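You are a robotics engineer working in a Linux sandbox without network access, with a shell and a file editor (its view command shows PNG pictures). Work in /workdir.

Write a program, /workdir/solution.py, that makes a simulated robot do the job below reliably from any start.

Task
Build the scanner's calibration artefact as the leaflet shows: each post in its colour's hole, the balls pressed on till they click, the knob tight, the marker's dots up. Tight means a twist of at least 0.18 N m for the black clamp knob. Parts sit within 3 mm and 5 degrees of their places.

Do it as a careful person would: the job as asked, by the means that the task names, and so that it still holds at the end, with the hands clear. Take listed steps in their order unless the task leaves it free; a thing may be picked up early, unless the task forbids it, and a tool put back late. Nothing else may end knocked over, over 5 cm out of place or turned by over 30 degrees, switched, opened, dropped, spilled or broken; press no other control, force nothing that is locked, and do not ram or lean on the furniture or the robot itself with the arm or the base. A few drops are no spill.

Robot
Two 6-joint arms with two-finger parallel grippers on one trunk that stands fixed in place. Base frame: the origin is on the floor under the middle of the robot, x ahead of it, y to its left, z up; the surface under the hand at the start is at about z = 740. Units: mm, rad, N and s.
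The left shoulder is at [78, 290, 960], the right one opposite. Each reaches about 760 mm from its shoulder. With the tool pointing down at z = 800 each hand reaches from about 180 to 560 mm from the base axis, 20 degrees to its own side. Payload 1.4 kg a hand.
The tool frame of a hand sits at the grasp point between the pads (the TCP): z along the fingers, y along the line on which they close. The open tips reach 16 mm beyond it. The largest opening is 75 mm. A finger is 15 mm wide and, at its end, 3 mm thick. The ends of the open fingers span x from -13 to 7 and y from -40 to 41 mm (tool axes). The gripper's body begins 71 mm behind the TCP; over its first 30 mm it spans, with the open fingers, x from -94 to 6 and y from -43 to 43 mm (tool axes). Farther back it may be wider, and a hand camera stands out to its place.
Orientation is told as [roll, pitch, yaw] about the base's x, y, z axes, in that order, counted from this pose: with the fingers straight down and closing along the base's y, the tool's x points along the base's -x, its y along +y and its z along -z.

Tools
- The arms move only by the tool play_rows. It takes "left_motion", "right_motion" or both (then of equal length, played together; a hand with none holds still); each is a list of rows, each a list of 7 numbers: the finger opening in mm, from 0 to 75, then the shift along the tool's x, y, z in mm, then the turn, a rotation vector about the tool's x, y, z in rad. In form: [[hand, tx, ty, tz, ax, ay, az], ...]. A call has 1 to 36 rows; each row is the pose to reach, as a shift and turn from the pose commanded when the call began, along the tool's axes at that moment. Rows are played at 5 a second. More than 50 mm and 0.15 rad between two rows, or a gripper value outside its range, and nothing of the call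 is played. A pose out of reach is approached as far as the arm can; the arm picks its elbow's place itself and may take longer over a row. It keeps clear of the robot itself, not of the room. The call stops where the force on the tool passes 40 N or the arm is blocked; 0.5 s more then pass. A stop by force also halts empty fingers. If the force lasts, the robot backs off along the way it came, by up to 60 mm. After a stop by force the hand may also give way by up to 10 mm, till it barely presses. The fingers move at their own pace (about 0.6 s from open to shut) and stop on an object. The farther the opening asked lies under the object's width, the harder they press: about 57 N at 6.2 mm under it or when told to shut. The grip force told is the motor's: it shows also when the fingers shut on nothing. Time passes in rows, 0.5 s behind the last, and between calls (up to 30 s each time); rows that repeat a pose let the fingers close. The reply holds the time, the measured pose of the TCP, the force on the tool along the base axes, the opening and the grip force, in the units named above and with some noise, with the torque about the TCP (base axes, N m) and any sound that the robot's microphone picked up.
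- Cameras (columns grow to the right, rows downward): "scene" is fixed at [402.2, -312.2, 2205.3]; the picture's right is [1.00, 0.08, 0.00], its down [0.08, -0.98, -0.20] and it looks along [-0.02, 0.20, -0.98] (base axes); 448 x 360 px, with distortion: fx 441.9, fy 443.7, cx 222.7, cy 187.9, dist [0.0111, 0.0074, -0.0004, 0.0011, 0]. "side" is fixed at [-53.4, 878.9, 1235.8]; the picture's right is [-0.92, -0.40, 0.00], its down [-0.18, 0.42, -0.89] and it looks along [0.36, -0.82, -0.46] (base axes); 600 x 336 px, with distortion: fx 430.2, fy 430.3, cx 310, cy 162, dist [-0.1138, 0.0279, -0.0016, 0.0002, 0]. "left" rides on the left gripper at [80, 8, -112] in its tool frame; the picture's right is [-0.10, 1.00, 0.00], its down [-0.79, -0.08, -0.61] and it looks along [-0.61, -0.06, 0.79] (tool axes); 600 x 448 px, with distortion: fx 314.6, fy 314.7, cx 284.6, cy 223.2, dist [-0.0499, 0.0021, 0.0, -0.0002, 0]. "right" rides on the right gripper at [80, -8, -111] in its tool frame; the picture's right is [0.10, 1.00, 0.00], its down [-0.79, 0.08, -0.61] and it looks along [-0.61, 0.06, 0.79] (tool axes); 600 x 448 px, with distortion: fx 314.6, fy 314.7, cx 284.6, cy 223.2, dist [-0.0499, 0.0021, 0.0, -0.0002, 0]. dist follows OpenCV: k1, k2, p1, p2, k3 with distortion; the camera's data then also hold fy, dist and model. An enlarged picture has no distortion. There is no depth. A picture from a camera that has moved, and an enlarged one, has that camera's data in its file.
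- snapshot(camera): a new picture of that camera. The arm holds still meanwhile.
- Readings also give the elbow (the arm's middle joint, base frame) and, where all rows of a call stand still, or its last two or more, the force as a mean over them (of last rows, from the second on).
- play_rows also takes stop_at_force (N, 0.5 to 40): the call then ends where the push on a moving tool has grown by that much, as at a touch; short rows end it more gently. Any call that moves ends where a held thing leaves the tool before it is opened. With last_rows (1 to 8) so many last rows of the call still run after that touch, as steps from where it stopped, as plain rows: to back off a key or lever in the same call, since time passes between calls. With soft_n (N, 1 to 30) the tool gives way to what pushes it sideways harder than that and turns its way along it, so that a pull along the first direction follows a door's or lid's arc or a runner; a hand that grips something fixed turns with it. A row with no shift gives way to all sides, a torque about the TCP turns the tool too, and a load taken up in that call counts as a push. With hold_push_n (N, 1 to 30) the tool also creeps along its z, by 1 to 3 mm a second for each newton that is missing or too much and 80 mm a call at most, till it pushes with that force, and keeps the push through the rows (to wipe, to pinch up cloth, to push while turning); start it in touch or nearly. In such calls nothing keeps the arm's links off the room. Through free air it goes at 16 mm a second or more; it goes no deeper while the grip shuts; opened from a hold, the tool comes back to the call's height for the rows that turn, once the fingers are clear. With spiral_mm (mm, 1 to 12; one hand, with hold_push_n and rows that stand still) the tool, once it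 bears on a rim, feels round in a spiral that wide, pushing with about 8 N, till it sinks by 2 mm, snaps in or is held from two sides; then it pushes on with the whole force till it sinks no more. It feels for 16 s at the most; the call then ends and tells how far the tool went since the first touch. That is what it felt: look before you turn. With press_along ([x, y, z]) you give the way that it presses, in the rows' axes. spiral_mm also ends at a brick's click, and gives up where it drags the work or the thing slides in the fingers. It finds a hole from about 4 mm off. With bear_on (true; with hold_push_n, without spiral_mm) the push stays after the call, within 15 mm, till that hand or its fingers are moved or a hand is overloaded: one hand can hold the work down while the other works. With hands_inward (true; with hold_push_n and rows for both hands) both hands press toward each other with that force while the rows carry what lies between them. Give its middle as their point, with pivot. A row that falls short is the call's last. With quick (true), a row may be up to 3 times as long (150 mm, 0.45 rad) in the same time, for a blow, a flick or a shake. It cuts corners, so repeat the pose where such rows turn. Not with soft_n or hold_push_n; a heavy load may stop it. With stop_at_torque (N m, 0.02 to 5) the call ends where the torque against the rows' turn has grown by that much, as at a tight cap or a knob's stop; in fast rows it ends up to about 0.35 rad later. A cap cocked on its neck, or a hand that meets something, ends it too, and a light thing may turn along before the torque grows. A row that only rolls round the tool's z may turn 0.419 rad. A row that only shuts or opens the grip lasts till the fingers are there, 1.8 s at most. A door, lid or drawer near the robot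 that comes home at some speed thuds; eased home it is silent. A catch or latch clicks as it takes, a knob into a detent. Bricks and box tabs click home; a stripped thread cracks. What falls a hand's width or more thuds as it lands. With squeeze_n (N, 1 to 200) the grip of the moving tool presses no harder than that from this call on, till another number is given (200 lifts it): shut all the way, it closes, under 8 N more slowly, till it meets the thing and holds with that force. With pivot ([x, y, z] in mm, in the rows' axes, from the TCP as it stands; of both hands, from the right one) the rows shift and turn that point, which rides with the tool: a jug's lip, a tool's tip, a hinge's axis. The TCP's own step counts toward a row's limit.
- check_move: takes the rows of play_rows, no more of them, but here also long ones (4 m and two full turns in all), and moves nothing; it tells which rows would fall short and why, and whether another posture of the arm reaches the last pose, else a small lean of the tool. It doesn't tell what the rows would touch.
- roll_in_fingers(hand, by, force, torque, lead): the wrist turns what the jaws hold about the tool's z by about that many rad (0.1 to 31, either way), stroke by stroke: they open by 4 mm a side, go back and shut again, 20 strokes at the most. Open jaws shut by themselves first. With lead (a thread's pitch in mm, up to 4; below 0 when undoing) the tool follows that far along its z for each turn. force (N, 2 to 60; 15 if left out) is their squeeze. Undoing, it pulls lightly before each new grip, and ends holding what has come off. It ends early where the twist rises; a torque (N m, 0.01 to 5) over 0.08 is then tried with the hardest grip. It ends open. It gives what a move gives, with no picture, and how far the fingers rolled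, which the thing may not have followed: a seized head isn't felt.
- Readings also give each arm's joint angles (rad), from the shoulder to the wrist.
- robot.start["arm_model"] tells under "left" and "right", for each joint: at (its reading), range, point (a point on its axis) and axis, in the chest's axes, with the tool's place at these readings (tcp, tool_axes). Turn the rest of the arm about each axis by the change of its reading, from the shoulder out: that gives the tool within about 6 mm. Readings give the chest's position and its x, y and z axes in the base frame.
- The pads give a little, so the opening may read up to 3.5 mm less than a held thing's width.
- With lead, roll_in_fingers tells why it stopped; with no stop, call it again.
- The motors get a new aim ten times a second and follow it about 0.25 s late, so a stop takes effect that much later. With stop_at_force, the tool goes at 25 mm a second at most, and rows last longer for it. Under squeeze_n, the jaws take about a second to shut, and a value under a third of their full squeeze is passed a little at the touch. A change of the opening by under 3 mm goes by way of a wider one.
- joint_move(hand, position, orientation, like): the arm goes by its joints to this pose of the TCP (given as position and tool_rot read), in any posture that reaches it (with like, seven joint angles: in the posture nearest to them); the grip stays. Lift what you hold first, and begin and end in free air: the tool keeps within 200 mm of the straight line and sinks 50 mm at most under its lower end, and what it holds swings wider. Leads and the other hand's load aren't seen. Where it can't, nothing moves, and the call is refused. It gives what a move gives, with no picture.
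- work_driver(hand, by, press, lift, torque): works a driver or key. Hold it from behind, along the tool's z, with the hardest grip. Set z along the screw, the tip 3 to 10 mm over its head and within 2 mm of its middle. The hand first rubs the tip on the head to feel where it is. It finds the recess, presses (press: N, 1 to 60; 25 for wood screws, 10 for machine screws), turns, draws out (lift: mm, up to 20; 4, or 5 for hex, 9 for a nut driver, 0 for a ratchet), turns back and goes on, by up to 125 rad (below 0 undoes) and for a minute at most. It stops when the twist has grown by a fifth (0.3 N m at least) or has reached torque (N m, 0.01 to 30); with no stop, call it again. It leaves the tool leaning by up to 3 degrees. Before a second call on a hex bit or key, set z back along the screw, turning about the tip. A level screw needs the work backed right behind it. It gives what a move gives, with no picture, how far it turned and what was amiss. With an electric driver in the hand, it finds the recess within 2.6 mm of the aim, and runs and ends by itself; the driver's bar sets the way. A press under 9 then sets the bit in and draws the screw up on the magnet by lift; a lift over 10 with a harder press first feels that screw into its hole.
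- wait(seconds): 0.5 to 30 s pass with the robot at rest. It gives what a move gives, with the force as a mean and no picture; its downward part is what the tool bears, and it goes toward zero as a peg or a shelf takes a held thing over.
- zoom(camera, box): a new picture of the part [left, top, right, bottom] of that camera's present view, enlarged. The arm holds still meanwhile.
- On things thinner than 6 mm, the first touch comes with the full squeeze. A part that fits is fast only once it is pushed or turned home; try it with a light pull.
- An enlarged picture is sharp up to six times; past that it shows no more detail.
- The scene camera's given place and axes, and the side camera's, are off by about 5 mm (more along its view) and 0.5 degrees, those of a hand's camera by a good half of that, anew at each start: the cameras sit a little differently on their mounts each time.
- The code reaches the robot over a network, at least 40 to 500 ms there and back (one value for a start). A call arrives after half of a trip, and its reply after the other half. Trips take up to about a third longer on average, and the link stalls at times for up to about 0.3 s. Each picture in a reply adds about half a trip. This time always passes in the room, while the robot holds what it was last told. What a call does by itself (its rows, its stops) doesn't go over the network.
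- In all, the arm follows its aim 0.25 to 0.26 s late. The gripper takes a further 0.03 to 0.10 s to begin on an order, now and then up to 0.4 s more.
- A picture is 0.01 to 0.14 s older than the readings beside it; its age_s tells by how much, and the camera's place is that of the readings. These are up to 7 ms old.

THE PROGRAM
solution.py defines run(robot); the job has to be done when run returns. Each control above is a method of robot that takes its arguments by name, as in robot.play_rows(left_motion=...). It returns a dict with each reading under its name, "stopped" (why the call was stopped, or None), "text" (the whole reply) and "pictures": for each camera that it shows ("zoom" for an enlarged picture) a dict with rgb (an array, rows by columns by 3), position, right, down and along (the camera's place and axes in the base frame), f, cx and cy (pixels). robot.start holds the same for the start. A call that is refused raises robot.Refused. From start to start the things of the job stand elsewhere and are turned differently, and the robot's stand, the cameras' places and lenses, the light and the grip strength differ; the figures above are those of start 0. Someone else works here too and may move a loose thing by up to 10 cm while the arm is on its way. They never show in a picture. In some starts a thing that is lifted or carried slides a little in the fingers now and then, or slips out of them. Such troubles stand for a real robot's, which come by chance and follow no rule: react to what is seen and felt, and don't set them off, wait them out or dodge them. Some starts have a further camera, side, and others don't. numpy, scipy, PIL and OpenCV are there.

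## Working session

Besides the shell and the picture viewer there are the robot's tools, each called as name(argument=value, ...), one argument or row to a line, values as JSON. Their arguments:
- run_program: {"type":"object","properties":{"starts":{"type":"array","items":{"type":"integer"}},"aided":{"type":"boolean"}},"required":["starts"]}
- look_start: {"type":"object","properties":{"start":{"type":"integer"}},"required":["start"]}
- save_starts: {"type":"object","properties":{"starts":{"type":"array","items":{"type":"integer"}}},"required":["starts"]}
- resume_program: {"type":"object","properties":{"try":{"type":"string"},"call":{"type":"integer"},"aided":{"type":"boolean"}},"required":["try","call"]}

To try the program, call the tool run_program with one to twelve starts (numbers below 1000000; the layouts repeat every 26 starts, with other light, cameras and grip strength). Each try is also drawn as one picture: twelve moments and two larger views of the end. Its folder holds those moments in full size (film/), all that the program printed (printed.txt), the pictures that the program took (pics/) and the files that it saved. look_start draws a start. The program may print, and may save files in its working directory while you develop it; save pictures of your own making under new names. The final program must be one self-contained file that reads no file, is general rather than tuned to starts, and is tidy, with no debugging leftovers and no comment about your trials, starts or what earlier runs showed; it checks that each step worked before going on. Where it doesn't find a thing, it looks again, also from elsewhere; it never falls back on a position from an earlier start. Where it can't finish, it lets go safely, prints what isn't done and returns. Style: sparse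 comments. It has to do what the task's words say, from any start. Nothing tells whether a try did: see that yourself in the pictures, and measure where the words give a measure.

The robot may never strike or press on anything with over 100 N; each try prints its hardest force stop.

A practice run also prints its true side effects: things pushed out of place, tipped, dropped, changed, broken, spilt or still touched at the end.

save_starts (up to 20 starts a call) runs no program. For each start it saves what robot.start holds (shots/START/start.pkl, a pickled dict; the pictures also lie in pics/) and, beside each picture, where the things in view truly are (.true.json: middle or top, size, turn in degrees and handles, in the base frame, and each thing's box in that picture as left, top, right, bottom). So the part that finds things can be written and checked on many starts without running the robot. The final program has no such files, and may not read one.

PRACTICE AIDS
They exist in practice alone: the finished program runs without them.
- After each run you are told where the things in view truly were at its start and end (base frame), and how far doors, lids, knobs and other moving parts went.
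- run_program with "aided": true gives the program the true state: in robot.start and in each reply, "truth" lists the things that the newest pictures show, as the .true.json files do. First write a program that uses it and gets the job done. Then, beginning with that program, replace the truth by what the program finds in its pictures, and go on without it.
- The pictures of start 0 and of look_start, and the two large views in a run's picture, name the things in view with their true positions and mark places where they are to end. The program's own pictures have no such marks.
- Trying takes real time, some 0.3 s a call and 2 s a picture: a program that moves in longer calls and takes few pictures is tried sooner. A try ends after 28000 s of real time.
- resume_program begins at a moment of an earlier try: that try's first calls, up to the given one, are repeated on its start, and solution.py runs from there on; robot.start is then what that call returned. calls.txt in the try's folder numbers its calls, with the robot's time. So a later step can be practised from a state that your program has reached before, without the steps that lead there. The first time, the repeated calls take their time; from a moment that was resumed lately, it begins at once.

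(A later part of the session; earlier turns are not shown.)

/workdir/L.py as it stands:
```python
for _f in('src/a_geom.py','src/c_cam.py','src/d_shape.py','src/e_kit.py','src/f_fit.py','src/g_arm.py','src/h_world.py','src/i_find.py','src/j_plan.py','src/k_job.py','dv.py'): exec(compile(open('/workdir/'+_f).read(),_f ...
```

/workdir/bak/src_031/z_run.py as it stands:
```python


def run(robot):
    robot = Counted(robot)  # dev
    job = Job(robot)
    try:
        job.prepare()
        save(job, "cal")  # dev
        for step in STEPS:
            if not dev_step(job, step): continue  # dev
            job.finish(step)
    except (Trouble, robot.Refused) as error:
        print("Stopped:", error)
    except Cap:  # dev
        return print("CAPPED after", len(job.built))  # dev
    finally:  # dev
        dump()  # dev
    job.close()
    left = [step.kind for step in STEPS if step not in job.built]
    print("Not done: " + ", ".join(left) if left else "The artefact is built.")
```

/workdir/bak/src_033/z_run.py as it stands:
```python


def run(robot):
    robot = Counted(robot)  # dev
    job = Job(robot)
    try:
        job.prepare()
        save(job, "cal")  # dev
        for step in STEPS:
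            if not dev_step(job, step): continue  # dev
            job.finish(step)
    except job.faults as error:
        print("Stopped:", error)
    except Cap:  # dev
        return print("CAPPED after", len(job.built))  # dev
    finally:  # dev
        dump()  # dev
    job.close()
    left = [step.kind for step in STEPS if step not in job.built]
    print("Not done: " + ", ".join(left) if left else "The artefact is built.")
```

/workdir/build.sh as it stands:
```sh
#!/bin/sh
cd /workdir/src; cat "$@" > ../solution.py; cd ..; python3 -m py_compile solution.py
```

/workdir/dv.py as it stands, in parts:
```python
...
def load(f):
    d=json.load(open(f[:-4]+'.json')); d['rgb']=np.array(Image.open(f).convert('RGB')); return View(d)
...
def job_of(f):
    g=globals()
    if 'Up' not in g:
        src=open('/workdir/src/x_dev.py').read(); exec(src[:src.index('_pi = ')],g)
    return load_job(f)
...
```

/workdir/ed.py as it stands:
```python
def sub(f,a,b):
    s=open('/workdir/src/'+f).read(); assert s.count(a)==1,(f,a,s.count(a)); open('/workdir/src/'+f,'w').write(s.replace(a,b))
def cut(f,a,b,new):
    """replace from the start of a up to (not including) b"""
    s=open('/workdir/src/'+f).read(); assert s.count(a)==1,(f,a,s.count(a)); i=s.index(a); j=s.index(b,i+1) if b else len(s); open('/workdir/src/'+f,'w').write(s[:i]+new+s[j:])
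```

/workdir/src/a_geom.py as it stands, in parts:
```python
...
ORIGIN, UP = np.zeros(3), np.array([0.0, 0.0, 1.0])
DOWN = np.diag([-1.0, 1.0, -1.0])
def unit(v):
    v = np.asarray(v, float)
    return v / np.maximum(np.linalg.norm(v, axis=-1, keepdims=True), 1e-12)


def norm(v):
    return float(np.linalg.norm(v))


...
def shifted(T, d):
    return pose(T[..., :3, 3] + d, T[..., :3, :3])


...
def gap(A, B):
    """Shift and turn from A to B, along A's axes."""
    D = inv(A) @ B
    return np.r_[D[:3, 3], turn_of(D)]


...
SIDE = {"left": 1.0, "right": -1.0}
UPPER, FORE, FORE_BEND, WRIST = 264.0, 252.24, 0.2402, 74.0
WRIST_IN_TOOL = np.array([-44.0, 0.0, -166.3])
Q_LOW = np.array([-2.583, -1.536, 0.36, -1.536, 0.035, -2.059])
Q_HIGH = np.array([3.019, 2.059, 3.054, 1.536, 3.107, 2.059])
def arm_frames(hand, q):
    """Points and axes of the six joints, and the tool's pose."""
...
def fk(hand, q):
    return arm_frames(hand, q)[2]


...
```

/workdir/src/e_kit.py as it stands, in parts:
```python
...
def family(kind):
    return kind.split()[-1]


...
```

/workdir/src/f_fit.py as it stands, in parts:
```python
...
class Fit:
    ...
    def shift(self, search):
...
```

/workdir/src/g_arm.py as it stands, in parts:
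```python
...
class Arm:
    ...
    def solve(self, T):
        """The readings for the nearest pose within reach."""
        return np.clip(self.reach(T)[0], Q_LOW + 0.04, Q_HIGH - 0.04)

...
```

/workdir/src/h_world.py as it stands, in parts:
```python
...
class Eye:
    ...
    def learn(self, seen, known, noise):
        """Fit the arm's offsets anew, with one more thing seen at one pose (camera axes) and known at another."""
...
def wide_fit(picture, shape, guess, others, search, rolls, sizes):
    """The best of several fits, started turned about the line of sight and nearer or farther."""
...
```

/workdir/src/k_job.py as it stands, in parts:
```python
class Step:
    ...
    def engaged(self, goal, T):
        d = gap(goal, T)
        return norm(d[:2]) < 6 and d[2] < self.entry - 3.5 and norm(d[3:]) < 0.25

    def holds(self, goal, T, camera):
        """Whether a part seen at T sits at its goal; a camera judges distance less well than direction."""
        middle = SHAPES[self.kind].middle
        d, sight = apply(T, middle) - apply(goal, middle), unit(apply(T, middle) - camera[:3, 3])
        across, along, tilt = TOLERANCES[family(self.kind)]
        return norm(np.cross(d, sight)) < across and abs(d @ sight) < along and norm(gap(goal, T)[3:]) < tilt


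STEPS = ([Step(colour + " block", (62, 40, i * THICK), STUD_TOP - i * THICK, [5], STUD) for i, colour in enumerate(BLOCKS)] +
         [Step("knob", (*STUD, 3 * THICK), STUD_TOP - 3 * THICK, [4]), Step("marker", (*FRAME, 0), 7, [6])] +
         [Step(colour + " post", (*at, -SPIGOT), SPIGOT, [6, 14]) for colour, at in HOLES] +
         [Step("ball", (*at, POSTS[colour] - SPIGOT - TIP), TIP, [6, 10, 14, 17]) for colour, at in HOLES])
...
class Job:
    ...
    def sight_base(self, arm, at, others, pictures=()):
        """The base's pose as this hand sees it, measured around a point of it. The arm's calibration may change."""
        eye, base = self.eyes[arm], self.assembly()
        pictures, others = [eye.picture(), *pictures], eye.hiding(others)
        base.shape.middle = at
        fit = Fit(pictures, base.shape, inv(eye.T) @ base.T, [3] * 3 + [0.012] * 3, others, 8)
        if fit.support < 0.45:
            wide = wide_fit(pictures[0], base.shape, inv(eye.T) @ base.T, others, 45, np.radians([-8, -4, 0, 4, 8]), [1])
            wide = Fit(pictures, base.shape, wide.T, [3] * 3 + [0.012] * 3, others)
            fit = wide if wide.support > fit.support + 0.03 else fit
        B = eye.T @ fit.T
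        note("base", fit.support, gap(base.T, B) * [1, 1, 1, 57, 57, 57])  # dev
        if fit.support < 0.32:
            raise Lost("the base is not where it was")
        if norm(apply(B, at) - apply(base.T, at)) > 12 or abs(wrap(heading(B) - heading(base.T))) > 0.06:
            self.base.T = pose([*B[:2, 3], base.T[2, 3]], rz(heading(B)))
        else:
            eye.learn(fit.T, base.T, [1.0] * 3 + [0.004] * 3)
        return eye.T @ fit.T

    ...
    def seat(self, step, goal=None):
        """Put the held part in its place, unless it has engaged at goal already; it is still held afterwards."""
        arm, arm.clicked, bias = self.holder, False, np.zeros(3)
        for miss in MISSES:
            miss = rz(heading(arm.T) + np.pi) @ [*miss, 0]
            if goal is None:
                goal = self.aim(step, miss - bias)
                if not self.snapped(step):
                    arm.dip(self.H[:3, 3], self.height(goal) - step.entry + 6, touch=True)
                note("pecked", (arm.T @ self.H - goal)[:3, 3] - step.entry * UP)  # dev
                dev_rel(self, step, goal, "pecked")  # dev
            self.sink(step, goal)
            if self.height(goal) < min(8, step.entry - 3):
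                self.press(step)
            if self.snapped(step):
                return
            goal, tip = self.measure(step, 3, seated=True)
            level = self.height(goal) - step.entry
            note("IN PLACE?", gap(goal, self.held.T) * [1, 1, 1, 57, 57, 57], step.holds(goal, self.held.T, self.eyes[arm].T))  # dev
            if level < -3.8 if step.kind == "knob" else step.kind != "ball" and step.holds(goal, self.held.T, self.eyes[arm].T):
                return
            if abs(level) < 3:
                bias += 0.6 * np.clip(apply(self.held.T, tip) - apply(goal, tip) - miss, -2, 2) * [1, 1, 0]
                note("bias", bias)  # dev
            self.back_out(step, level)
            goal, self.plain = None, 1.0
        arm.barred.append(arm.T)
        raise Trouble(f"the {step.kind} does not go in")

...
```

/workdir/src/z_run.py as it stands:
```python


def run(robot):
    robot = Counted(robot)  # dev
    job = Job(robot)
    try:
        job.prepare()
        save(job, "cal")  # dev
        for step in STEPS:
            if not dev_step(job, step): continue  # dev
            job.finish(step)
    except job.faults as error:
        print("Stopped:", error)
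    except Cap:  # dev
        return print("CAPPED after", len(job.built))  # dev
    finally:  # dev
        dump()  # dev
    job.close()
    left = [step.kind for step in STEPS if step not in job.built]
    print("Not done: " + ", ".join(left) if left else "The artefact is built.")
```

```bash
cd /workdir; cat src/e_kit.py; grep -n "IN PLACE" runs/033_start87/notes.txt | head -20; grep -n "ik(\|\.reach(\|\.shift\b" src/[a-k]_*.py | grep -v "^src/b_"
```

```text
# The kit, in mm. A part's origin is the middle of its underside, the base's the middle of its top.

TABLE_Z, PLATE, TRAY = 740.0, 22.0, 8.0
HOLES = (("red", (-57.0, 0.0)), ("red", (-12.0, -52.0)), ("yellow", (-22.0, 52.0)),
         ("yellow", (-92.0, -52.0)), ("blue", (-92.0, 52.0)))
STUD, PIN, FRAME = (50.0, 40.0), (74.0, 40.0), (62.0, -40.0)
STUD_TOP, PIN_TOP, KNOB_RISE = 48.0, 35.0, 5.5
BLOCKS = {"grey": (88.0, 54.0), "orange": (72.0, 44.0), "green": (56.0, 34.0)}
POSTS = {"red": 52.0, "yellow": 74.0, "blue": 96.0}
THICK, SPIGOT, TIP = 12.0, 13.0, 9.0
BALL_R, BALL_Z, COLLAR = 16.0, 20.0, 8.0


def base_shape(ring=13.5, hole=6.1, outer=28.1, inner=23.0, high=7.0):
    solids = [box((-120, -80, -20), (120, 80, 0), "dark")]
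    for colour, at in HOLES:
        solids += [disc(ring, 0.1, colour, at), disc(hole, 0.15, "dark", at)]
    x, y = FRAME
    for k in range(4):
        R = rz(k * np.pi / 2)
        corners = [R @ [u, v * u, z] + [x, y, 0] for z in (0, high) for u in (inner, outer) for v in (-1, 1)]
        solids.append(Hull(corners, None, [(6, 7)]))
    solids += [Rod(2.8, 0, STUD_TOP, None, STUD, ""), Rod(2.9, 0, PIN_TOP, None, PIN, "")]
    return Shape(solids)


def block_shape(colour):
    a, b = np.divide(BLOCKS[colour], 2)
    tint = "pale" if colour == "grey" else colour
    return Shape([box((-a, -b, 0), (a, b, THICK), tint)] +
                 [disc(3.5, THICK + 0.05, None, (x, 0)) for x in (-12, 12)], THICK / 2)


def post_shape(colour):
    top = POSTS[colour]
    return Shape([Rod(8.0, SPIGOT, top - TIP, colour), Rod(6.0, 0, SPIGOT, edges="s"),
                  Rod(3.5, top - TIP, top - 1, edges="s")], top / 2)


def tray_shape(colour, sockets, pins):
    return Shape([box((-140, -120, 0), (140, 120, TRAY), colour)] +
                 [Rod(11.5, TRAY, TRAY + 12, None, at, "t") for at in sockets] +
                 [Rod(3.5, TRAY, TRAY + 9, None, at, "") for at in pins], TRAY)


def leaflet_shape():
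    corners = [ry(np.pi / 6) @ p for p in itertools.product((0, 3), (-210, 210), (0, 297))]
    return Shape([Hull(corners, "pale", [(0, 2), (0, 1), (2, 3), (1, 3)])])


SHAPES = {
    "base": base_shape(),
    "leaflet": leaflet_shape(),
    "beige tray": tray_shape("beige", [(85, 75), (85, 0), (85, -75), (10, 75), (10, 0)], [(10, -75)]),
    "blue tray": tray_shape("sky", [], [(95, 75), (95, 0), (95, -75), (25, 75), (25, 0)]),
    "marker": Shape([box((-22, -22, 0), (22, 22, 22), "pale")] +
                    [disc(4.0, 22.05, None, (12.9 * x, 12.9 * y)) for x in (-1, 0, 1) for y in (-1, 0, 1)], 11),
    "knob": Shape([Rod(12.92, 12.8, 24, "dark", edges="bs"), Rod(12.42, 24, 25, "dark", edges="t"),
                   Rod(7.0, 2, 12.8, "dark", edges="s"), Rod(8.8, 0, 2, "dark", edges="bs")], 14),
    "ball": Shape([Globe(BALL_R, BALL_Z * UP, "pale"), Rod(COLLAR, 0, 7, edges="bs")], BALL_Z),
    **{colour + " block": block_shape(colour) for colour in BLOCKS},
    **{colour + " post": post_shape(colour) for colour in POSTS},
}


LYING, OVER = ry(np.pi / 2), ry(np.pi)
RESTS = {"block": [np.eye(3)], "marker": [np.eye(3), LYING, OVER], "knob": [np.eye(3), LYING, OVER],
         "post": [np.eye(3), LYING], "ball": [np.eye(3), ry(np.radians(66))]}


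def family(kind):
    return kind.split()[-1]


def is_round(kind):
    return family(kind) in ("post", "ball", "knob")


FINGER = ((16, -7, 1.7), (4, -17.5, 4.1), (-10, -26.6, 6.3), (-28, -38, 13.55), (-43, -49, 19.9))


def finger_piece(width, side, levels, lines):
    return Hull([(x, side * (width / 2 + 0.25 + y), z) for z, front, thick in levels
                 for x in (front, 6) for y in (0, thick)], "dark", lines)


def finger_shape(width):
    return Shape([finger_piece(width, side, pair, [(0, 4), (3, 7)])
                  for side in (-1, 1) for pair in zip(FINGER, FINGER[1:])])


@functools.lru_cache(None)
def hand_shape(width):
    """The fingers and the gripper's body, in the tool's axes."""
    pieces = [(FINGER[0], FINGER[1], FINGER[2]), (FINGER[2], (-43, -52, 20)), ((-41, -70, 21), (-52, -94, 27), (-71, -94, 27))]
    lines = [(0, 4), (1, 5), (2, 6), (3, 7)]
    return Shape([finger_piece(width, side, levels, lines) for side in (-1, 1) for levels in pieces] +
                 [box((-94, -45, -92), (6, 45, -66), "dark")])


def nominal_mount(hand):
    return pose((80, 8 * SIDE[hand], -111.6), rz(np.radians(90 + 5.6 * SIDE[hand])) @ rx(np.radians(-37.78)))
76:[102] IN PLACE? [ 0.5  -0.71  3.7  -1.21  0.75 -0.02] False
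102:[130] IN PLACE? [ 1.25 -0.74  2.06 -1.16  0.71  0.44] False
127:[161] IN PLACE? [ 1.2  -0.68  2.37 -0.92  0.65  1.73] False
151:[186] IN PLACE? [-4.26 -0.1  48.09  0.49 -0.89  0.1 ] False
178:[218] IN PLACE? [ 1.4  -0.58  2.21 -1.13  0.51  1.55] False
195:[237] IN PLACE? [-2.84 -2.7  48.11  0.57 -0.13  0.05] False
216:[259] IN PLACE? [ 3.12  1.32 47.99  0.28 -1.13  0.9 ] False
238:[286] IN PLACE? [ 1.67 -0.63  2.39 -0.84 -0.24  1.6 ] False
284:[351] IN PLACE? [-0.07  0.24  0.75 -0.72  0.32 -0.41] True
310:[388] IN PLACE? [ 2.32  0.36 -0.65  0.63 -2.36  0.  ] True
390:[502] IN PLACE? [ 0.27  0.23 -0.39 -0.49  0.96 -0.  ] True
424:[536] IN PLACE? [-1.19  0.36  0.32  0.41  1.16 -0.  ] True
449:[569] IN PLACE? [-0.32 -0.25 -0.1   0.11  0.8   0.  ] True
477:[605] IN PLACE? [-0.29  0.17  0.21 -1.29  1.47  0.  ] True
src/a_geom.py:136:def ik(hand, T, offset=0.0):
src/f_fit.py:157:            self.shift(search)
src/g_arm.py:38:        self.offset, self.shift, self.mount = np.zeros(6), np.zeros(3), nominal_mount(hand)
src/g_arm.py:54:        return shifted(fk(self.hand, q + self.offset), self.shift)
src/g_arm.py:65:        return ik(self.hand, shifted(T, -self.shift), self.offset)
src/g_arm.py:69:        return np.clip(self.reach(T)[0], Q_LOW + 0.04, Q_HIGH - 0.04)
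src/g_arm.py:73:        return np.vstack([np.cross(axes, point - self.shift - points).T, axes.T])
src/h_world.py:24:        points, axes, T = arm_frames(arm.hand, ik(arm.hand, pose([380, 170 * SIDE[arm.hand], 800], DOWN))[0])
src/h_world.py:62:        x = np.r_[arm.offset, arm.shift]
src/h_world.py:73:        arm.offset, arm.shift = x[:6], x[6:]
src/j_plan.py:112:    (q, margin), (raised, spare) = arm.reach(T[down]), arm.reach(shifted(T[down], 35 * UP))
src/k_job.py:147:        note("offsets", np.degrees(arm.offset), arm.shift)  # dev
src/k_job.py:260:            arm.shift, part.T = arm.shift - error * UP, shifted(part.T, -error * UP)
```

```bash
cd /workdir; cat ed.py; python3 - <<'EOF'
import re,glob,numpy as np
rows=[]
for f in sorted(glob.glob('runs/03[13]_start*/notes.txt')):
    for m in re.finditer(r'\[(\d+)\] base ([\d.]+) \[([^\]]*)\]',open(f).read()):
        v=np.array(m[3].split(),float); rows.append((f[5:17],int(m[1]),float(m[2]),np.linalg.norm(v[:3]),abs(v[5])))
s=np.array([r[2] for r in rows]); d=np.array([r[3] for r in rows])
print(len(rows))
for a,b in((0,.32),(.32,.45),(.45,.5),(.5,.55),(.55,.6),(.6,.7),(.7,1)):
    k=(s>=a)&(s<b); print(a,b,k.sum(),np.percentile(d[k],[50,90,100]).round(1) if k.any() else '',(d[k]>12).sum())
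print([r for r in rows if r[3]>12 and '80' not in r[0]])
EOF
```

```text
def sub(f,a,b):
    s=open('/workdir/src/'+f).read(); assert s.count(a)==1,(f,a,s.count(a)); open('/workdir/src/'+f,'w').write(s.replace(a,b))
def cut(f,a,b,new):
    """replace from the start of a up to (not including) b"""
    s=open('/workdir/src/'+f).read(); assert s.count(a)==1,(f,a,s.count(a)); i=s.index(a); j=s.index(b,i+1) if b else len(s); open('/workdir/src/'+f,'w').write(s[:i]+new+s[j:])
1770
0 0.32 2 [16.2 23.3 25. ] 1
0.32 0.45 8 [ 7.9 25.7 32.9] 2
0.45 0.5 73 [ 2.8  9.1 15. ] 2
0.5 0.55 188 [ 2.4  4.4 10.7] 0
0.55 0.6 375 [ 2.2  4.4 11.7] 0
0.6 0.7 693 [ 2.3  4.2 12.3] 1
0.7 1 431 [ 1.9  3.8 24. ] 2
[]
```

```bash
cd /workdir; cat > p1.py <<'EOF'
exec(open('ed.py').read())
cut('a_geom.py','def ik(hand, T, offset=0.0):',None,'''def shortfall(bend, outward):
    """A stretched arm that lies off its readings along its length is bent more than they say, and so ends short."""
    return (outward * bend / (bend ** 2 + 0.01)) ** 2 / 258


def true_pose(hand, q, offset, shift):
    """The tool's pose at one set of readings or a stack of them, given the arm's calibration."""
    joints, _, T = arm_frames(hand, q + offset)
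    way = unit(joints[3] - joints[1])
    return shifted(T, shift - shortfall((q + offset)[..., 2:3] - FORE_BEND, way @ shift[:, None]) * way)


def ik(hand, T, offset=0.0, shift=ORIGIN):
    """Joint readings for one pose or a stack of poses, and their margin to the joints' ends."""
    s = SIDE[hand]
    R = T[..., :3, :3]
    w = T[..., :3, 3] + R @ WRIST_IN_TOOL - [60.0, 300.0 * s, 960.0] - shift
    yaw = np.arctan2(w[..., 1], w[..., 0])
    c, n = np.cos(yaw)[..., None], np.sin(yaw)[..., None]
    M = R @ DOWN
    row0, row1 = c * M[..., 0, :] + n * M[..., 1, :], c * M[..., 1, :] - n * M[..., 0, :]
    pitch = np.arctan2(row0[..., 2], M[..., 2, 2])
    side = -np.arcsin(np.clip(row1[..., 2], -1, 1))
    roll = np.arctan2(row1[..., 0], row1[..., 1])
    dr = np.hypot(w[..., 0], w[..., 1]) + WRIST * np.sin(pitch) - 20
    dz = w[..., 2] + WRIST * np.cos(pitch)
    span = np.hypot(dr, dz)
    outward = (dr * (c[..., 0] * shift[0] + n[..., 0] * shift[1]) + dz * shift[2]) / span
    bend, least = np.pi, np.maximum(np.sqrt(np.abs(outward) / 129), 0.25)
    for _ in range(4):
        cosine = ((span + shortfall(bend, outward)) ** 2 - UPPER ** 2 - FORE ** 2) / (2 * UPPER * FORE)
        full = np.arccos(np.clip(cosine, -1, 1))
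        bend = np.maximum(full, least)
    q1 = np.arctan2(dr, dz) - np.arctan2(FORE * np.sin(bend), UPPER + FORE * np.cos(bend))
    q2 = bend + FORE_BEND
    q = np.stack([-s * yaw, q1, q2, pitch + np.pi - q1 - q2, s * side + np.pi / 2, s * roll], -1) - offset
    room = np.minimum(q - Q_LOW, Q_HIGH - q)
    spare = np.minimum(full - np.maximum(least, 0.3), q[..., 2] - FORE_BEND - 0.3)
    room[..., 2] = np.minimum(spare / 2 - np.maximum(cosine - 1, 0), room[..., 2])
    return q, room.min(-1)
''')
sub('g_arm.py','return shifted(fk(self.hand, q + self.offset), self.shift)','return true_pose(self.hand, q, self.offset, self.shift)')
sub('g_arm.py','return ik(self.hand, shifted(T, -self.shift), self.offset)','return ik(self.hand, T, self.offset, self.shift)')
cut('h_world.py','        x = np.r_[arm.offset, arm.shift]\n','        arm.offset, arm.shift = x[:6], x[6:]','''        readings, seen, known, noise = map(np.array, zip(*self.sightings))

        def misses(x):
            S = true_pose(arm.hand, readings, x[:6], x[6:]) @ seen
            turns = Rotation.from_matrix(known[:, :3, :3] @ S[:, :3, :3].transpose(0, 2, 1))
            return np.c_[(known - S)[:, :3, 3], turns.as_rotvec()] / noise

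        x = np.r_[arm.offset, arm.shift]
        for stage in range(5):
            e = misses(x)
            J = np.stack([(e - misses(x + d)) / 1e-5 for d in 1e-5 * np.eye(9)], -1)
            w = 1 / (1 + (stage > 1) * (e * e).sum(1) / 30)
            x += np.linalg.solve(self.prior + np.einsum("n,nij,nik", w, J, J), np.einsum("n,nij,ni", w, J, e) - self.prior @ x)
''')
sub('k_job.py','if fit.support < 0.45:\n            wide = wide_fit(pictures[0]','if fit.support < 0.5:\n            wide = wide_fit(pictures[0]')
sub('k_job.py','''

STEPS = ([Step''','''
    def caught(self, goal, T, camera):
        """Whether a held part seen at T may be let go; the knob and the blocks need only be well down their stud."""
        d = gap(goal, T)
        if self.kind == "knob":
            return d[2] < self.entry - 3.8
        if family(self.kind) == "block":
            return self.engaged(goal, T) and d[2] < 7 and norm(d[3:]) < 0.08
        return self.kind != "ball" and self.holds(goal, T, camera)


STEPS = ([Step''')
sub('k_job.py','''if level < -3.8 if step.kind == "knob" else step.kind != "ball" and step.holds(goal, self.held.T, self.eyes[arm].T):''','''if step.caught(goal, self.held.T, self.eyes[arm].T):''')
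sub('k_job.py','''[1, 1, 1, 57, 57, 57], step.holds(goal, self.held.T, self.eyes[arm].T))  # dev''','''[1, 1, 1, 57, 57, 57], step.caught(goal, self.held.T, self.eyes[arm].T))  # dev''')
EOF
python3 p1.py; grep -n "outward" src/*_*.py | head -20
```

```text
src/a_geom.py:136:def shortfall(bend, outward):
src/a_geom.py:138:    return (outward * bend / (bend ** 2 + 0.01)) ** 2 / 258
src/a_geom.py:163:    outward = (dr * (c[..., 0] * shift[0] + n[..., 0] * shift[1]) + dz * shift[2]) / span
src/a_geom.py:164:    bend, least = np.pi, np.maximum(np.sqrt(np.abs(outward) / 129), 0.25)
src/a_geom.py:166:        cosine = ((span + shortfall(bend, outward)) ** 2 - UPPER ** 2 - FORE ** 2) / (2 * UPPER * FORE)
src/k_job.py:56:def outward(arm, point):
src/k_job.py:148:            self.travel(arm, pose(middle, tool_axes(outward(arm, middle) + yaw, lean)) @ pose([45, 0, -150]), land=False)
src/k_job.py:187:            away = arm.solve(shifted(S, np.arange(0, 121, 10)[:, None] * (rz(outward(arm, S[:3, 3])) @ [1, 0, 0.7])))
src/k_job.py:274:        for _ in self.views(arm, part, tool_axes(outward(arm, part.middle), 0.35)):
src/k_job.py:377:                self.spot(arm, part, tool_axes(outward(arm, part.middle), 0.3))
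```

```bash
cd /workdir; sed -i 's/\boutward\b/lengthwise/g' src/a_geom.py; cat > t57.py <<'EOF'
exec(open('L.py').read())
import time
rng=np.random.default_rng(0)
for shift in ([0,0,0],[-12,3,2],[-26,2,4],[-44,1,1],[19,2,-6]):
    shift=np.array(shift,float); off=np.radians([.3,.2,-.4,-5,1,2])
    q=np.c_[rng.uniform(-.2,1,3000),rng.uniform(0,1.3,3000),rng.uniform(.4,1.6,3000),rng.uniform(-.5,1,3000),rng.uniform(1.3,1.8,3000),rng.uniform(-1,1,3000)]
    T=true_pose('left',q,off,shift); t=time.time(); q2,m=ik('left',T,off,shift); t=time.time()-t
    e=np.linalg.norm((true_pose('left',q2,off,shift)-T)[:,:3,3],axis=1)
    print(shift,[ (round(e[k].max(),2),round(np.degrees(np.abs(q2-q)[k].max()),1),k.sum()) for k in (m>0.05,(m>0.015)&(m<=0.05),(m>0)&(m<=.015),m<=0) if k.any()],round(t*1000,1))
    print(np.abs(true_pose('left',q[0],off,shift)-T[0]).max(), ik('left',T[0],off,shift)[1]-m[0])
D=pickle.load(open('kin.pkl','rb'))
for key in (('033_start80','left'),('031_start54','left'),('033_start92','right')):
    job=job_of(key[0]+'/cal'); arm=job.arms[key[1]=='right']; eye=job.eyes[arm]
    print(key,np.degrees(arm.offset),arm.shift)
    for q,X in D[key]['data']:
        arm.q,arm.slack=q,np.zeros(6)
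        e0=gap(job.base.T,eye.T@X)[:3]; t=time.time(); eye.learn(X,job.base.T,[1.]*3+[.004]*3); t=time.time()-t
        print(int(np.degrees(q[2])),e0,gap(job.base.T,eye.T@X)[:3],arm.shift,round(t,3))
EOF
python3 t57.py
```

```text
[0. 0. 0.] [(np.float64(0.0), np.float64(0.0), np.int64(2368)), (np.float64(0.0), np.float64(0.0), np.int64(179)), (np.float64(0.0), np.float64(0.0), np.int64(77)), (np.float64(2.52), np.float64(359.2), np.int64(376))] 1.0
0.0 0.0
[-12.   3.   2.] [(np.float64(0.02), np.float64(0.0), np.int64(2383)), (np.float64(0.14), np.float64(12.7), np.int64(168)), (np.float64(0.3), np.float64(9.4), np.int64(98)), (np.float64(2.5), np.float64(360.0), np.int64(351))] 0.9
0.0 0.0
[-26.   2.   4.] [(np.float64(0.15), np.float64(38.6), np.int64(2365)), (np.float64(0.63), np.float64(13.2), np.int64(332)), (np.float64(0.58), np.float64(9.3), np.int64(145)), (np.float64(2.37), np.float64(357.3), np.int64(158))] 0.9
0.0 0.0
[-44.   1.   1.] [(np.float64(0.54), np.float64(74.7), np.int64(2352)), (np.float64(1.05), np.float64(14.0), np.int64(488)), (np.float64(0.58), np.float64(9.1), np.int64(96)), (np.float64(1.88), np.float64(357.7), np.int64(64))] 0.9
0.0 0.0
[19.  2. -6.] [(np.float64(0.07), np.float64(24.6), np.int64(2358)), (np.float64(0.28), np.float64(13.8), np.int64(219)), (np.float64(0.44), np.float64(9.3), np.int64(146)), (np.float64(2.42), np.float64(359.5), np.int64(277))] 0.9
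0.0 0.0
('033_start80', 'left') [-0.33 -0.07 -0.71 -7.85 -0.04  3.95] [-43.62   0.7    1.14]
70 [-3.86  0.94 -2.02] [-0.   -1.11 -0.03] [-39.84  -0.15   4.26] 0.007
65 [ 0.54 -1.03 -0.09] [ 0.51 -0.91  0.02] [-40.    -0.42   4.09] 0.007
41 [-3.65  3.32 -1.75] [-0.8   0.98 -0.57] [-37.21   0.38   3.21] 0.006
29 [-3.66  1.06 -0.26] [-0.96 -0.2   0.46] [-37.13   0.34   5.24] 0.007
23 [-9.62  5.29 -1.99] [-1.02  0.52  0.53] [-36.22   1.05   8.1 ] 0.007
77 [-0.75 -1.1  -0.11] [-0.63 -0.82 -0.11] [-36.48   0.42   7.71] 0.007
81 [ 0.83 -0.86  1.31] [ 0.38 -0.64  1.14] [-36.88   0.28   8.82] 0.007
27 [-0.91  0.55 -0.13] [-1.37  0.82 -0.17] [-36.98  -0.14   8.06] 0.007
59 [0.99 0.36 0.16] [0.84 0.31 0.11] [-37.24  -0.35   8.34] 0.007
54 [1.68 0.62 0.69] [1.58 0.58 0.62] [-37.24  -0.19   8.54] 0.007
47 [ 0.19  0.37 -0.58] [ 0.57  0.35 -0.41] [-36.94  -0.26   7.82] 0.007
52 [ 0.55  1.19 -0.35] [ 0.59  1.02 -0.36] [-36.95  -0.31   7.64] 0.007
54 [ 1.27  1.4  -0.47] [ 1.17  1.35 -0.47] [-36.9   -0.29   7.75] 0.007
78 [-1.3  -1.83  0.04] [-1.13 -1.66  0.06] [-36.9   -0.4    7.59] 0.007
('031_start54', 'left') [ 0.16  0.55 -0.49 -7.37 -0.46  3.92] [-26.14   1.82   4.48]
68 [-1.88 -1.26 -0.59] [-0.55 -1.68  0.05] [-25.44   1.25   5.04] 0.006
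68 [-0.42 -1.   -0.45] [-0.32 -0.83 -0.34] [-25.17   1.28   4.62] 0.006
64 [-0.64 -0.82 -0.73] [-0.56 -0.69 -0.71] [-25.35   1.23   4.74] 0.007
46 [ 2.35 -2.1   0.02] [ 1.31 -0.99 -0.42] [-27.25   0.55   5.18] 0.007
40 [ 0.38 -0.17 -0.63] [ 0.71 -0.55 -0.42] [-26.65   0.64   4.09] 0.006
48 [ 1.8   0.51 -1.13] [ 1.34  0.58 -1.15] [-26.92   0.92   5.28] 0.007
60 [ 0.71  0.25 -1.43] [ 0.65  0.3  -1.34] [-27.11   0.37   5.2 ] 0.007
52 [ 0.19 -0.34 -0.25] [ 0.16 -0.27 -0.24] [-27.38  -0.07   4.99] 0.007
78 [-0.12  2.01 -0.56] [-0.03  1.73 -0.52] [-27.03   0.49   4.64] 0.007
67 [-0.35  0.43 -0.79] [-0.26  0.34 -0.72] [-26.91   0.47   4.26] 0.007
71 [-0.24 -0.02 -0.54] [-0.27  0.02 -0.56] [-26.89   0.55   4.41] 0.007
70 [ 0.7  -0.37 -0.35] [ 0.45 -0.22 -0.36] [-26.91   0.83   5.17] 0.007
66 [-1.12 -0.75 -0.02] [-1.02 -0.72 -0.01] [-26.74   0.89   4.96] 0.008
61 [-0.74  0.02 -0.62] [-0.69  0.01 -0.57] [-26.59   0.97   4.8 ] 0.007
92 [ 0.49 -1.29 -0.52] [ 0.31 -1.11 -0.47] [-26.38   1.34   5.58] 0.007
89 [-0.73  0.42 -1.8 ] [-0.52  0.19 -1.71] [-26.62   1.12   5.02] 0.007
('033_start92', 'right') [-0.32 -0.79  0.64  2.38 -0.51 -2.85] [18.89  2.13 -6.27]
60 [-1.45 -1.31 -0.92] [-1.6  -0.55 -0.56] [19.43  2.5  -5.34] 0.007
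72 [-1.51 -0.56  1.67] [-1.3  -0.42  1.52] [19.65  2.69 -6.13] 0.007
71 [ 0.6  -1.15 -0.  ] [ 0.39 -0.79 -0.  ] [19.85  2.78 -8.19] 0.007
71 [ 0.06 -1.91 -0.04] [ 0.03 -1.56  0.  ] [19.96  2.97 -9.48] 0.007
66 [-0.2  -0.85  0.35] [-0.19 -0.72  0.31] [ 19.94   2.87 -10.12] 0.007
75 [-1.51  0.06  1.7 ] [-1.38  0.05  1.58] [19.88  2.92 -9.77] 0.007
52 [-1.22 -0.5  -0.12] [-0.87 -0.32 -0.11] [19.65  3.36 -9.82] 0.007
42 [0.14 1.27 0.6 ] [0.06 1.09 0.54] [19.81  2.93 -9.61] 0.007
56 [-2.32  0.08  2.65] [-2.19  0.13  2.51] [19.81  2.9  -9.37] 0.007
56 [-2.79  1.49  0.6 ] [-2.56  1.51  0.57] [19.5   3.25 -9.27] 0.008
47 [-1.17  1.25  0.62] [-1.03  1.18  0.59] [19.31  3.32 -9.47] 0.008
```

```bash
cd /workdir; ./build.sh $(cat lib.txt) z_run.py; cat t44.py; (timeout 500 python3 mock.py 0 400 2>&1 | tail -5)
```

```text
exec(open('L.py').read())
import time
NAMES = {'artefact base': 'base', 'long post': 'blue post', 'medium post': 'yellow post', 'short post': 'red post', 'large step block': 'grey block',
         'medium step block': 'orange block', 'small step block': 'green block', 'dot marker block': 'marker', 'reference ball': 'ball', 'black clamp knob': 'knob'}
class R: start=pickle.load(open('shots/0/start.pkl','rb'))
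def layout(n,rng):
    F=found(n); job=Job.__new__(Job); job.fixed,job.base,job.loose,job.built,job.held=F[:3],F[3],F[4:],[],None
    tr=json.load(open(f'shots/{n}/pics/000_scene.true.json'))['things']
    for t in tr:
        if t['name']=='reference ball' and t['tilt']>30:
            b=min([p for p in job.loose if p.kind=='ball'],key=lambda p:norm(p.middle-t['centre'])); a=rng.uniform(0,6.28); k=np.radians(t['tilt'])
            b.T=pointed(shifted(b.T,(t['centre'][2]+1.5-b.middle[2])*UP),rz(a)@[np.sin(k),0,-np.cos(k)])
    job.arms=[Arm(R,h) for h in HANDS]
    for a in job.arms:
        a.offset=rng.normal(0,1,6)*[.008,.008,.008,.055,.02,.045]; q=ik(a.hand,pose([380,170*SIDE[a.hand],800],DOWN))[0]
        a.shift=fk(a.hand,q)[:3,3]-fk(a.hand,q+a.offset)[:3,3]+rng.normal(0,1,3)*[7,5,1]
    return job
def dry(n,seed):
    rng=np.random.default_rng(seed*100+n); job=layout(n,rng); out=[]; t0=time.time()
    for step in STEPS:
        s=''
        for k in range(3):
            m=job.make_way(step)
            if not m: break
            s+=f"[{m.part.kind} {m.arm.hand[0]}{m.cost:.0f}/{np.degrees(lean_of(m.part.T@m.grip)):.0f}]"; m.part.T=m.target; m.part.set_aside=True
        for k in range(5):
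            m=job.plan(step,[p for p in job.loose if p.kind==step.kind],10+5*k)
            if not m: s+='FAIL'; m=None; break
            S=m.part.T@m.grip; s+=f"{m.arm.hand[0]}{m.cost:.0f}/{np.degrees(lean_of(S)):.0f}"+(f"w{m.width}" if m.width!=opening(step.kind) else '')
            if m.target is None: break
            s+=f"~{np.degrees(lean_of(m.target@m.grip)):.0f}{'u' if m.target[2,2]>.9 else 'L'}>"; m.part.T=m.target
        part=m.part if m else [p for p in job.loose if p.kind==step.kind][0]
        if not m or k or m.cost>9 or 'w' in s or '[' in s: out.append(f"{len(job.built)}:{step.kind[:3]} {s}")
        job.loose.remove(part); job.built.append(step)
    print(n,f'{time.time()-t0:.0f}s',' '.join(out),flush=True)
if __name__=='__main__':
    for n in [int(a) for a in sys.argv[2:]] or SV: dry(n,int(sys.argv[1]))
0:FAILED(StepCap) 4:29 5:34 6:32 CAPPED after 3
400 calls 635.4 s 33 cpu
```

```bash
cd /workdir; cat mock.py | head -70; ls /tmp/mock* 2>/dev/null
```

```text
# offline smoke test: ideal kinematics, fits return their guess
import sys,os,types,pickle,json,time
src=open('/workdir/solution.py').read(); os.makedirs('/tmp/mock',exist_ok=True)
n=int(sys.argv[1]); ST=pickle.load(open(f'/workdir/shots/{n}/start.pkl','rb')); FOUND=pickle.load(open(f'/workdir/sv/found{n}.pkl','rb')); os.chdir('/tmp/mock')
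exec(compile(src,'solution.py','exec'))
class Fit:
    def __init__(s,pictures,shape,guess,sigma,others=(),search=0.0): s.pictures,s.shape,s.others,s.T,s.support=pictures,shape,others,guess,0.7
def wide_fit(p,shape,guess,others,*a): return Fit([p],shape,guess,0,others)
def survey(self):
    F=[Thing(k,T) for k,T in FOUND]; self.fixed,self.base,self.loose=F[:3],F[3],F[4:]; DEV['job']=self
Job.survey=survey
Step.holds=lambda *a:True
dots_amiss=lambda f:False
Fit.count=99; Fit.weight=50
_sp=Job.sight_placed
def sp(s,arm,step,part,tilt):
    seen,T,goal=_sp(s,arm,step,part,tilt); return seen,shifted(goal,3*UP),goal
Job.sight_placed=sp
if len(sys.argv)>2: CAP["calls"]=int(sys.argv[2])
edge_votes=colour_votes=lambda f,w:np.zeros(len(w))
class R:
    class Refused(Exception): pass
    start=ST
    def __init__(s):
        s.cmd={h:read_pose(ST,h) for h in HANDS}; s.q={h:ik(h,s.cmd[h])[0] for h in HANDS}; s.w={h:75. for h in HANDS}; s.strokes=0; s.rows=0
        s.mount={h:inv(s.cmd[h])@View(ST['pictures'][h]).T for h in HANDS}
    def reply(s,stopped=None,text=''):
        r=dict(stopped=stopped,text=text,time_s=0)
        for h in HANDS:
            T=fk(h,s.q[h]); r.update({h+'_position':T[:3,3],h+'_tool_rot':Rotation.from_matrix(T[:3,:3]@DOWN).as_euler('xyz'),h+'_grip_width':s.w[h],h+'_joint angles':np.insert(s.q[h],2,0),h+'_force':np.zeros(3),h+'_torque':np.array([0,0,0.45*(s.strokes>30 and s.w[h]<40)])})
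        return r
    def play_rows(s,left_motion=None,right_motion=None,**o):
        h='left' if left_motion else 'right'; rows=left_motion or right_motion; assert len(rows)<=36; A=s.cmd[h]; job=DEV.get('job'); text=''; stop=None; s.rows+=len(rows)+2.5
        for row in rows:
            T=A@twist(np.array(row[1:])); d=gap(s.cmd[h],T); assert norm(d[:3])<50 and norm(d[3:])<.15 and 0<=row[0]<=75; s.cmd[h]=T; q,m=ik(h,T); assert m>-.05,(m,q)
            s.q[h]=np.clip(s.q[h],q-DROOP-STICK,q-DROOP+STICK)
        s.w[h]=rows[-1][0]
        if s.w[h]==0:
            p=job.placed or min(job.loose,key=lambda t:t.shape.distance(apply(inv(t.T),fk(h,s.q[h])[:3,3]))); s.w[h]=part_width(p.kind)-1
            if job.held: s.w[h]=part_width(job.held.kind)-1
        f=sys._getframe(4).f_code.co_name
        if f=='push': text='heard: snap'
        if any(sys._getframe(k).f_code.co_name=='sweep' for k in (5,6)): s.strokes+=1
        return s.reply(stop,text)
    def joint_move(s,hand,position,orientation,like):
        s.cmd[hand]=pose(position,Rotation.from_euler('xyz',orientation).as_matrix()@DOWN); return s.reply()
    def pic(s,h):
        T=fk(h,s.q[h])@s.mount[h]; return dict(ST['pictures'][h],position=T[:3,3],right=T[:3,0],down=T[:3,1],along=T[:3,2])
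    def snapshot(s,camera): return dict(pictures={camera:s.pic(camera)},text='')
    def zoom(s,camera,box): return dict(pictures={'zoom':s.pic(camera)},text='')
t=time.time(); r=R(); run(r); print(DEV['robot'].n,'calls',r.rows/5,'s', round(time.time()-t),'cpu')
cal.pkl
done0.pkl
done1.pkl
done10.pkl
done11.pkl
done12.pkl
done13.pkl
done14.pkl
done2.pkl
done3.pkl
done4.pkl
done5.pkl
done6.pkl
done7.pkl
done8.pkl
done9.pkl
log.pkl
notes.txt
trouble1040.pkl
trouble1059.pkl
trouble1220.pkl
trouble193.pkl
trouble201.pkl
trouble227.pkl
trouble261.pkl
trouble274.pkl
trouble295.pkl
trouble329.pkl
trouble363.pkl
trouble372.pkl
trouble397.pkl
trouble431.pkl
trouble465.pkl
trouble499.pkl
trouble516.pkl
trouble665.pkl
trouble787.pkl
trouble806.pkl
trouble850.pkl
trouble870.pkl
trouble879.pkl
trouble914.pkl
trouble933.pkl
trouble977.pkl
trouble996.pkl
```

```bash
cd /workdir; grep -n "STEP\|IN PLACE\|TROUBLE\|sink\|pecked" /tmp/mock/notes.txt | head -30
```

```text
14:[30] STEP 0 grey block 0.00 min
37:[71] pecked [ -2.72   2.47 -11.38]
38:[72] sink -27.38 20.62 0
39:[73] sink -41.42 6.58 0
41:[75] sink -56.42 -8.42 0
46:[79] IN PLACE? [ -7.89 -17.73 -26.35  -4.77   1.94  -0.32] False
57:[90] pecked [ -2.89   2.1  -11.37]
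58:[91] sink -27.37 20.63 0
59:[92] sink -43.37 4.63 0
61:[94] sink -58.24 -10.24 0
66:[98] IN PLACE? [ -8.56 -18.27 -28.11  -4.78   2.01  -0.38] False
74:[106] pecked [ -2.13   0.97 -10.15]
75:[107] sink -24.63 23.37 0
76:[108] sink -38.80 9.20 0
77:[109] sink -47.65 0.35 0
82:[113] IN PLACE? [ -3.28  -8.74 -18.42  -3.46   1.6   -0.5 ] False
93:[124] pecked [ -2.37   3.66 -11.36]
94:[125] sink -25.68 22.32 0
95:[126] sink -39.72 8.28 0
97:[128] sink -54.67 -6.67 0
102:[132] IN PLACE? [ -9.43 -17.09 -24.62  -4.28   2.14  -0.52] False
110:[140] pecked [ -1.36   2.08 -10.15]
111:[141] sink -24.60 23.40 0
112:[142] sink -38.75 9.25 0
113:[143] sink -47.61 0.39 0
118:[147] IN PLACE? [ -4.49  -8.32 -18.39  -3.06   1.84   0.06] False
129:[157] pecked [ -4.3    2.81 -11.35]
130:[158] sink -27.35 20.65 0
131:[159] sink -43.35 4.65 0
133:[161] sink -58.13 -10.13 0
```

```bash
cd /workdir; sed -i 's/^Step.holds=lambda \*a:True/Step.holds=Step.caught=lambda *a:True/' mock.py; (timeout 500 python3 mock.py 9 900 2>&1 | tail -5); grep -c TROUBLE /tmp/mock/notes.txt; rm -rf bak/src_034; cp -r src bak/src_034; df -h /workdir | tail -1
```

```text
0:32 1:57 2:29 3:127 4:31 5:32 6:28 7:28 8:28 9:28 10:31 11:31 12:63 13:35 14:59 The artefact is built.
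674 calls 1063.5 s 85 cpu
0
/dev/vda        252G   11G   71G  13% /
```

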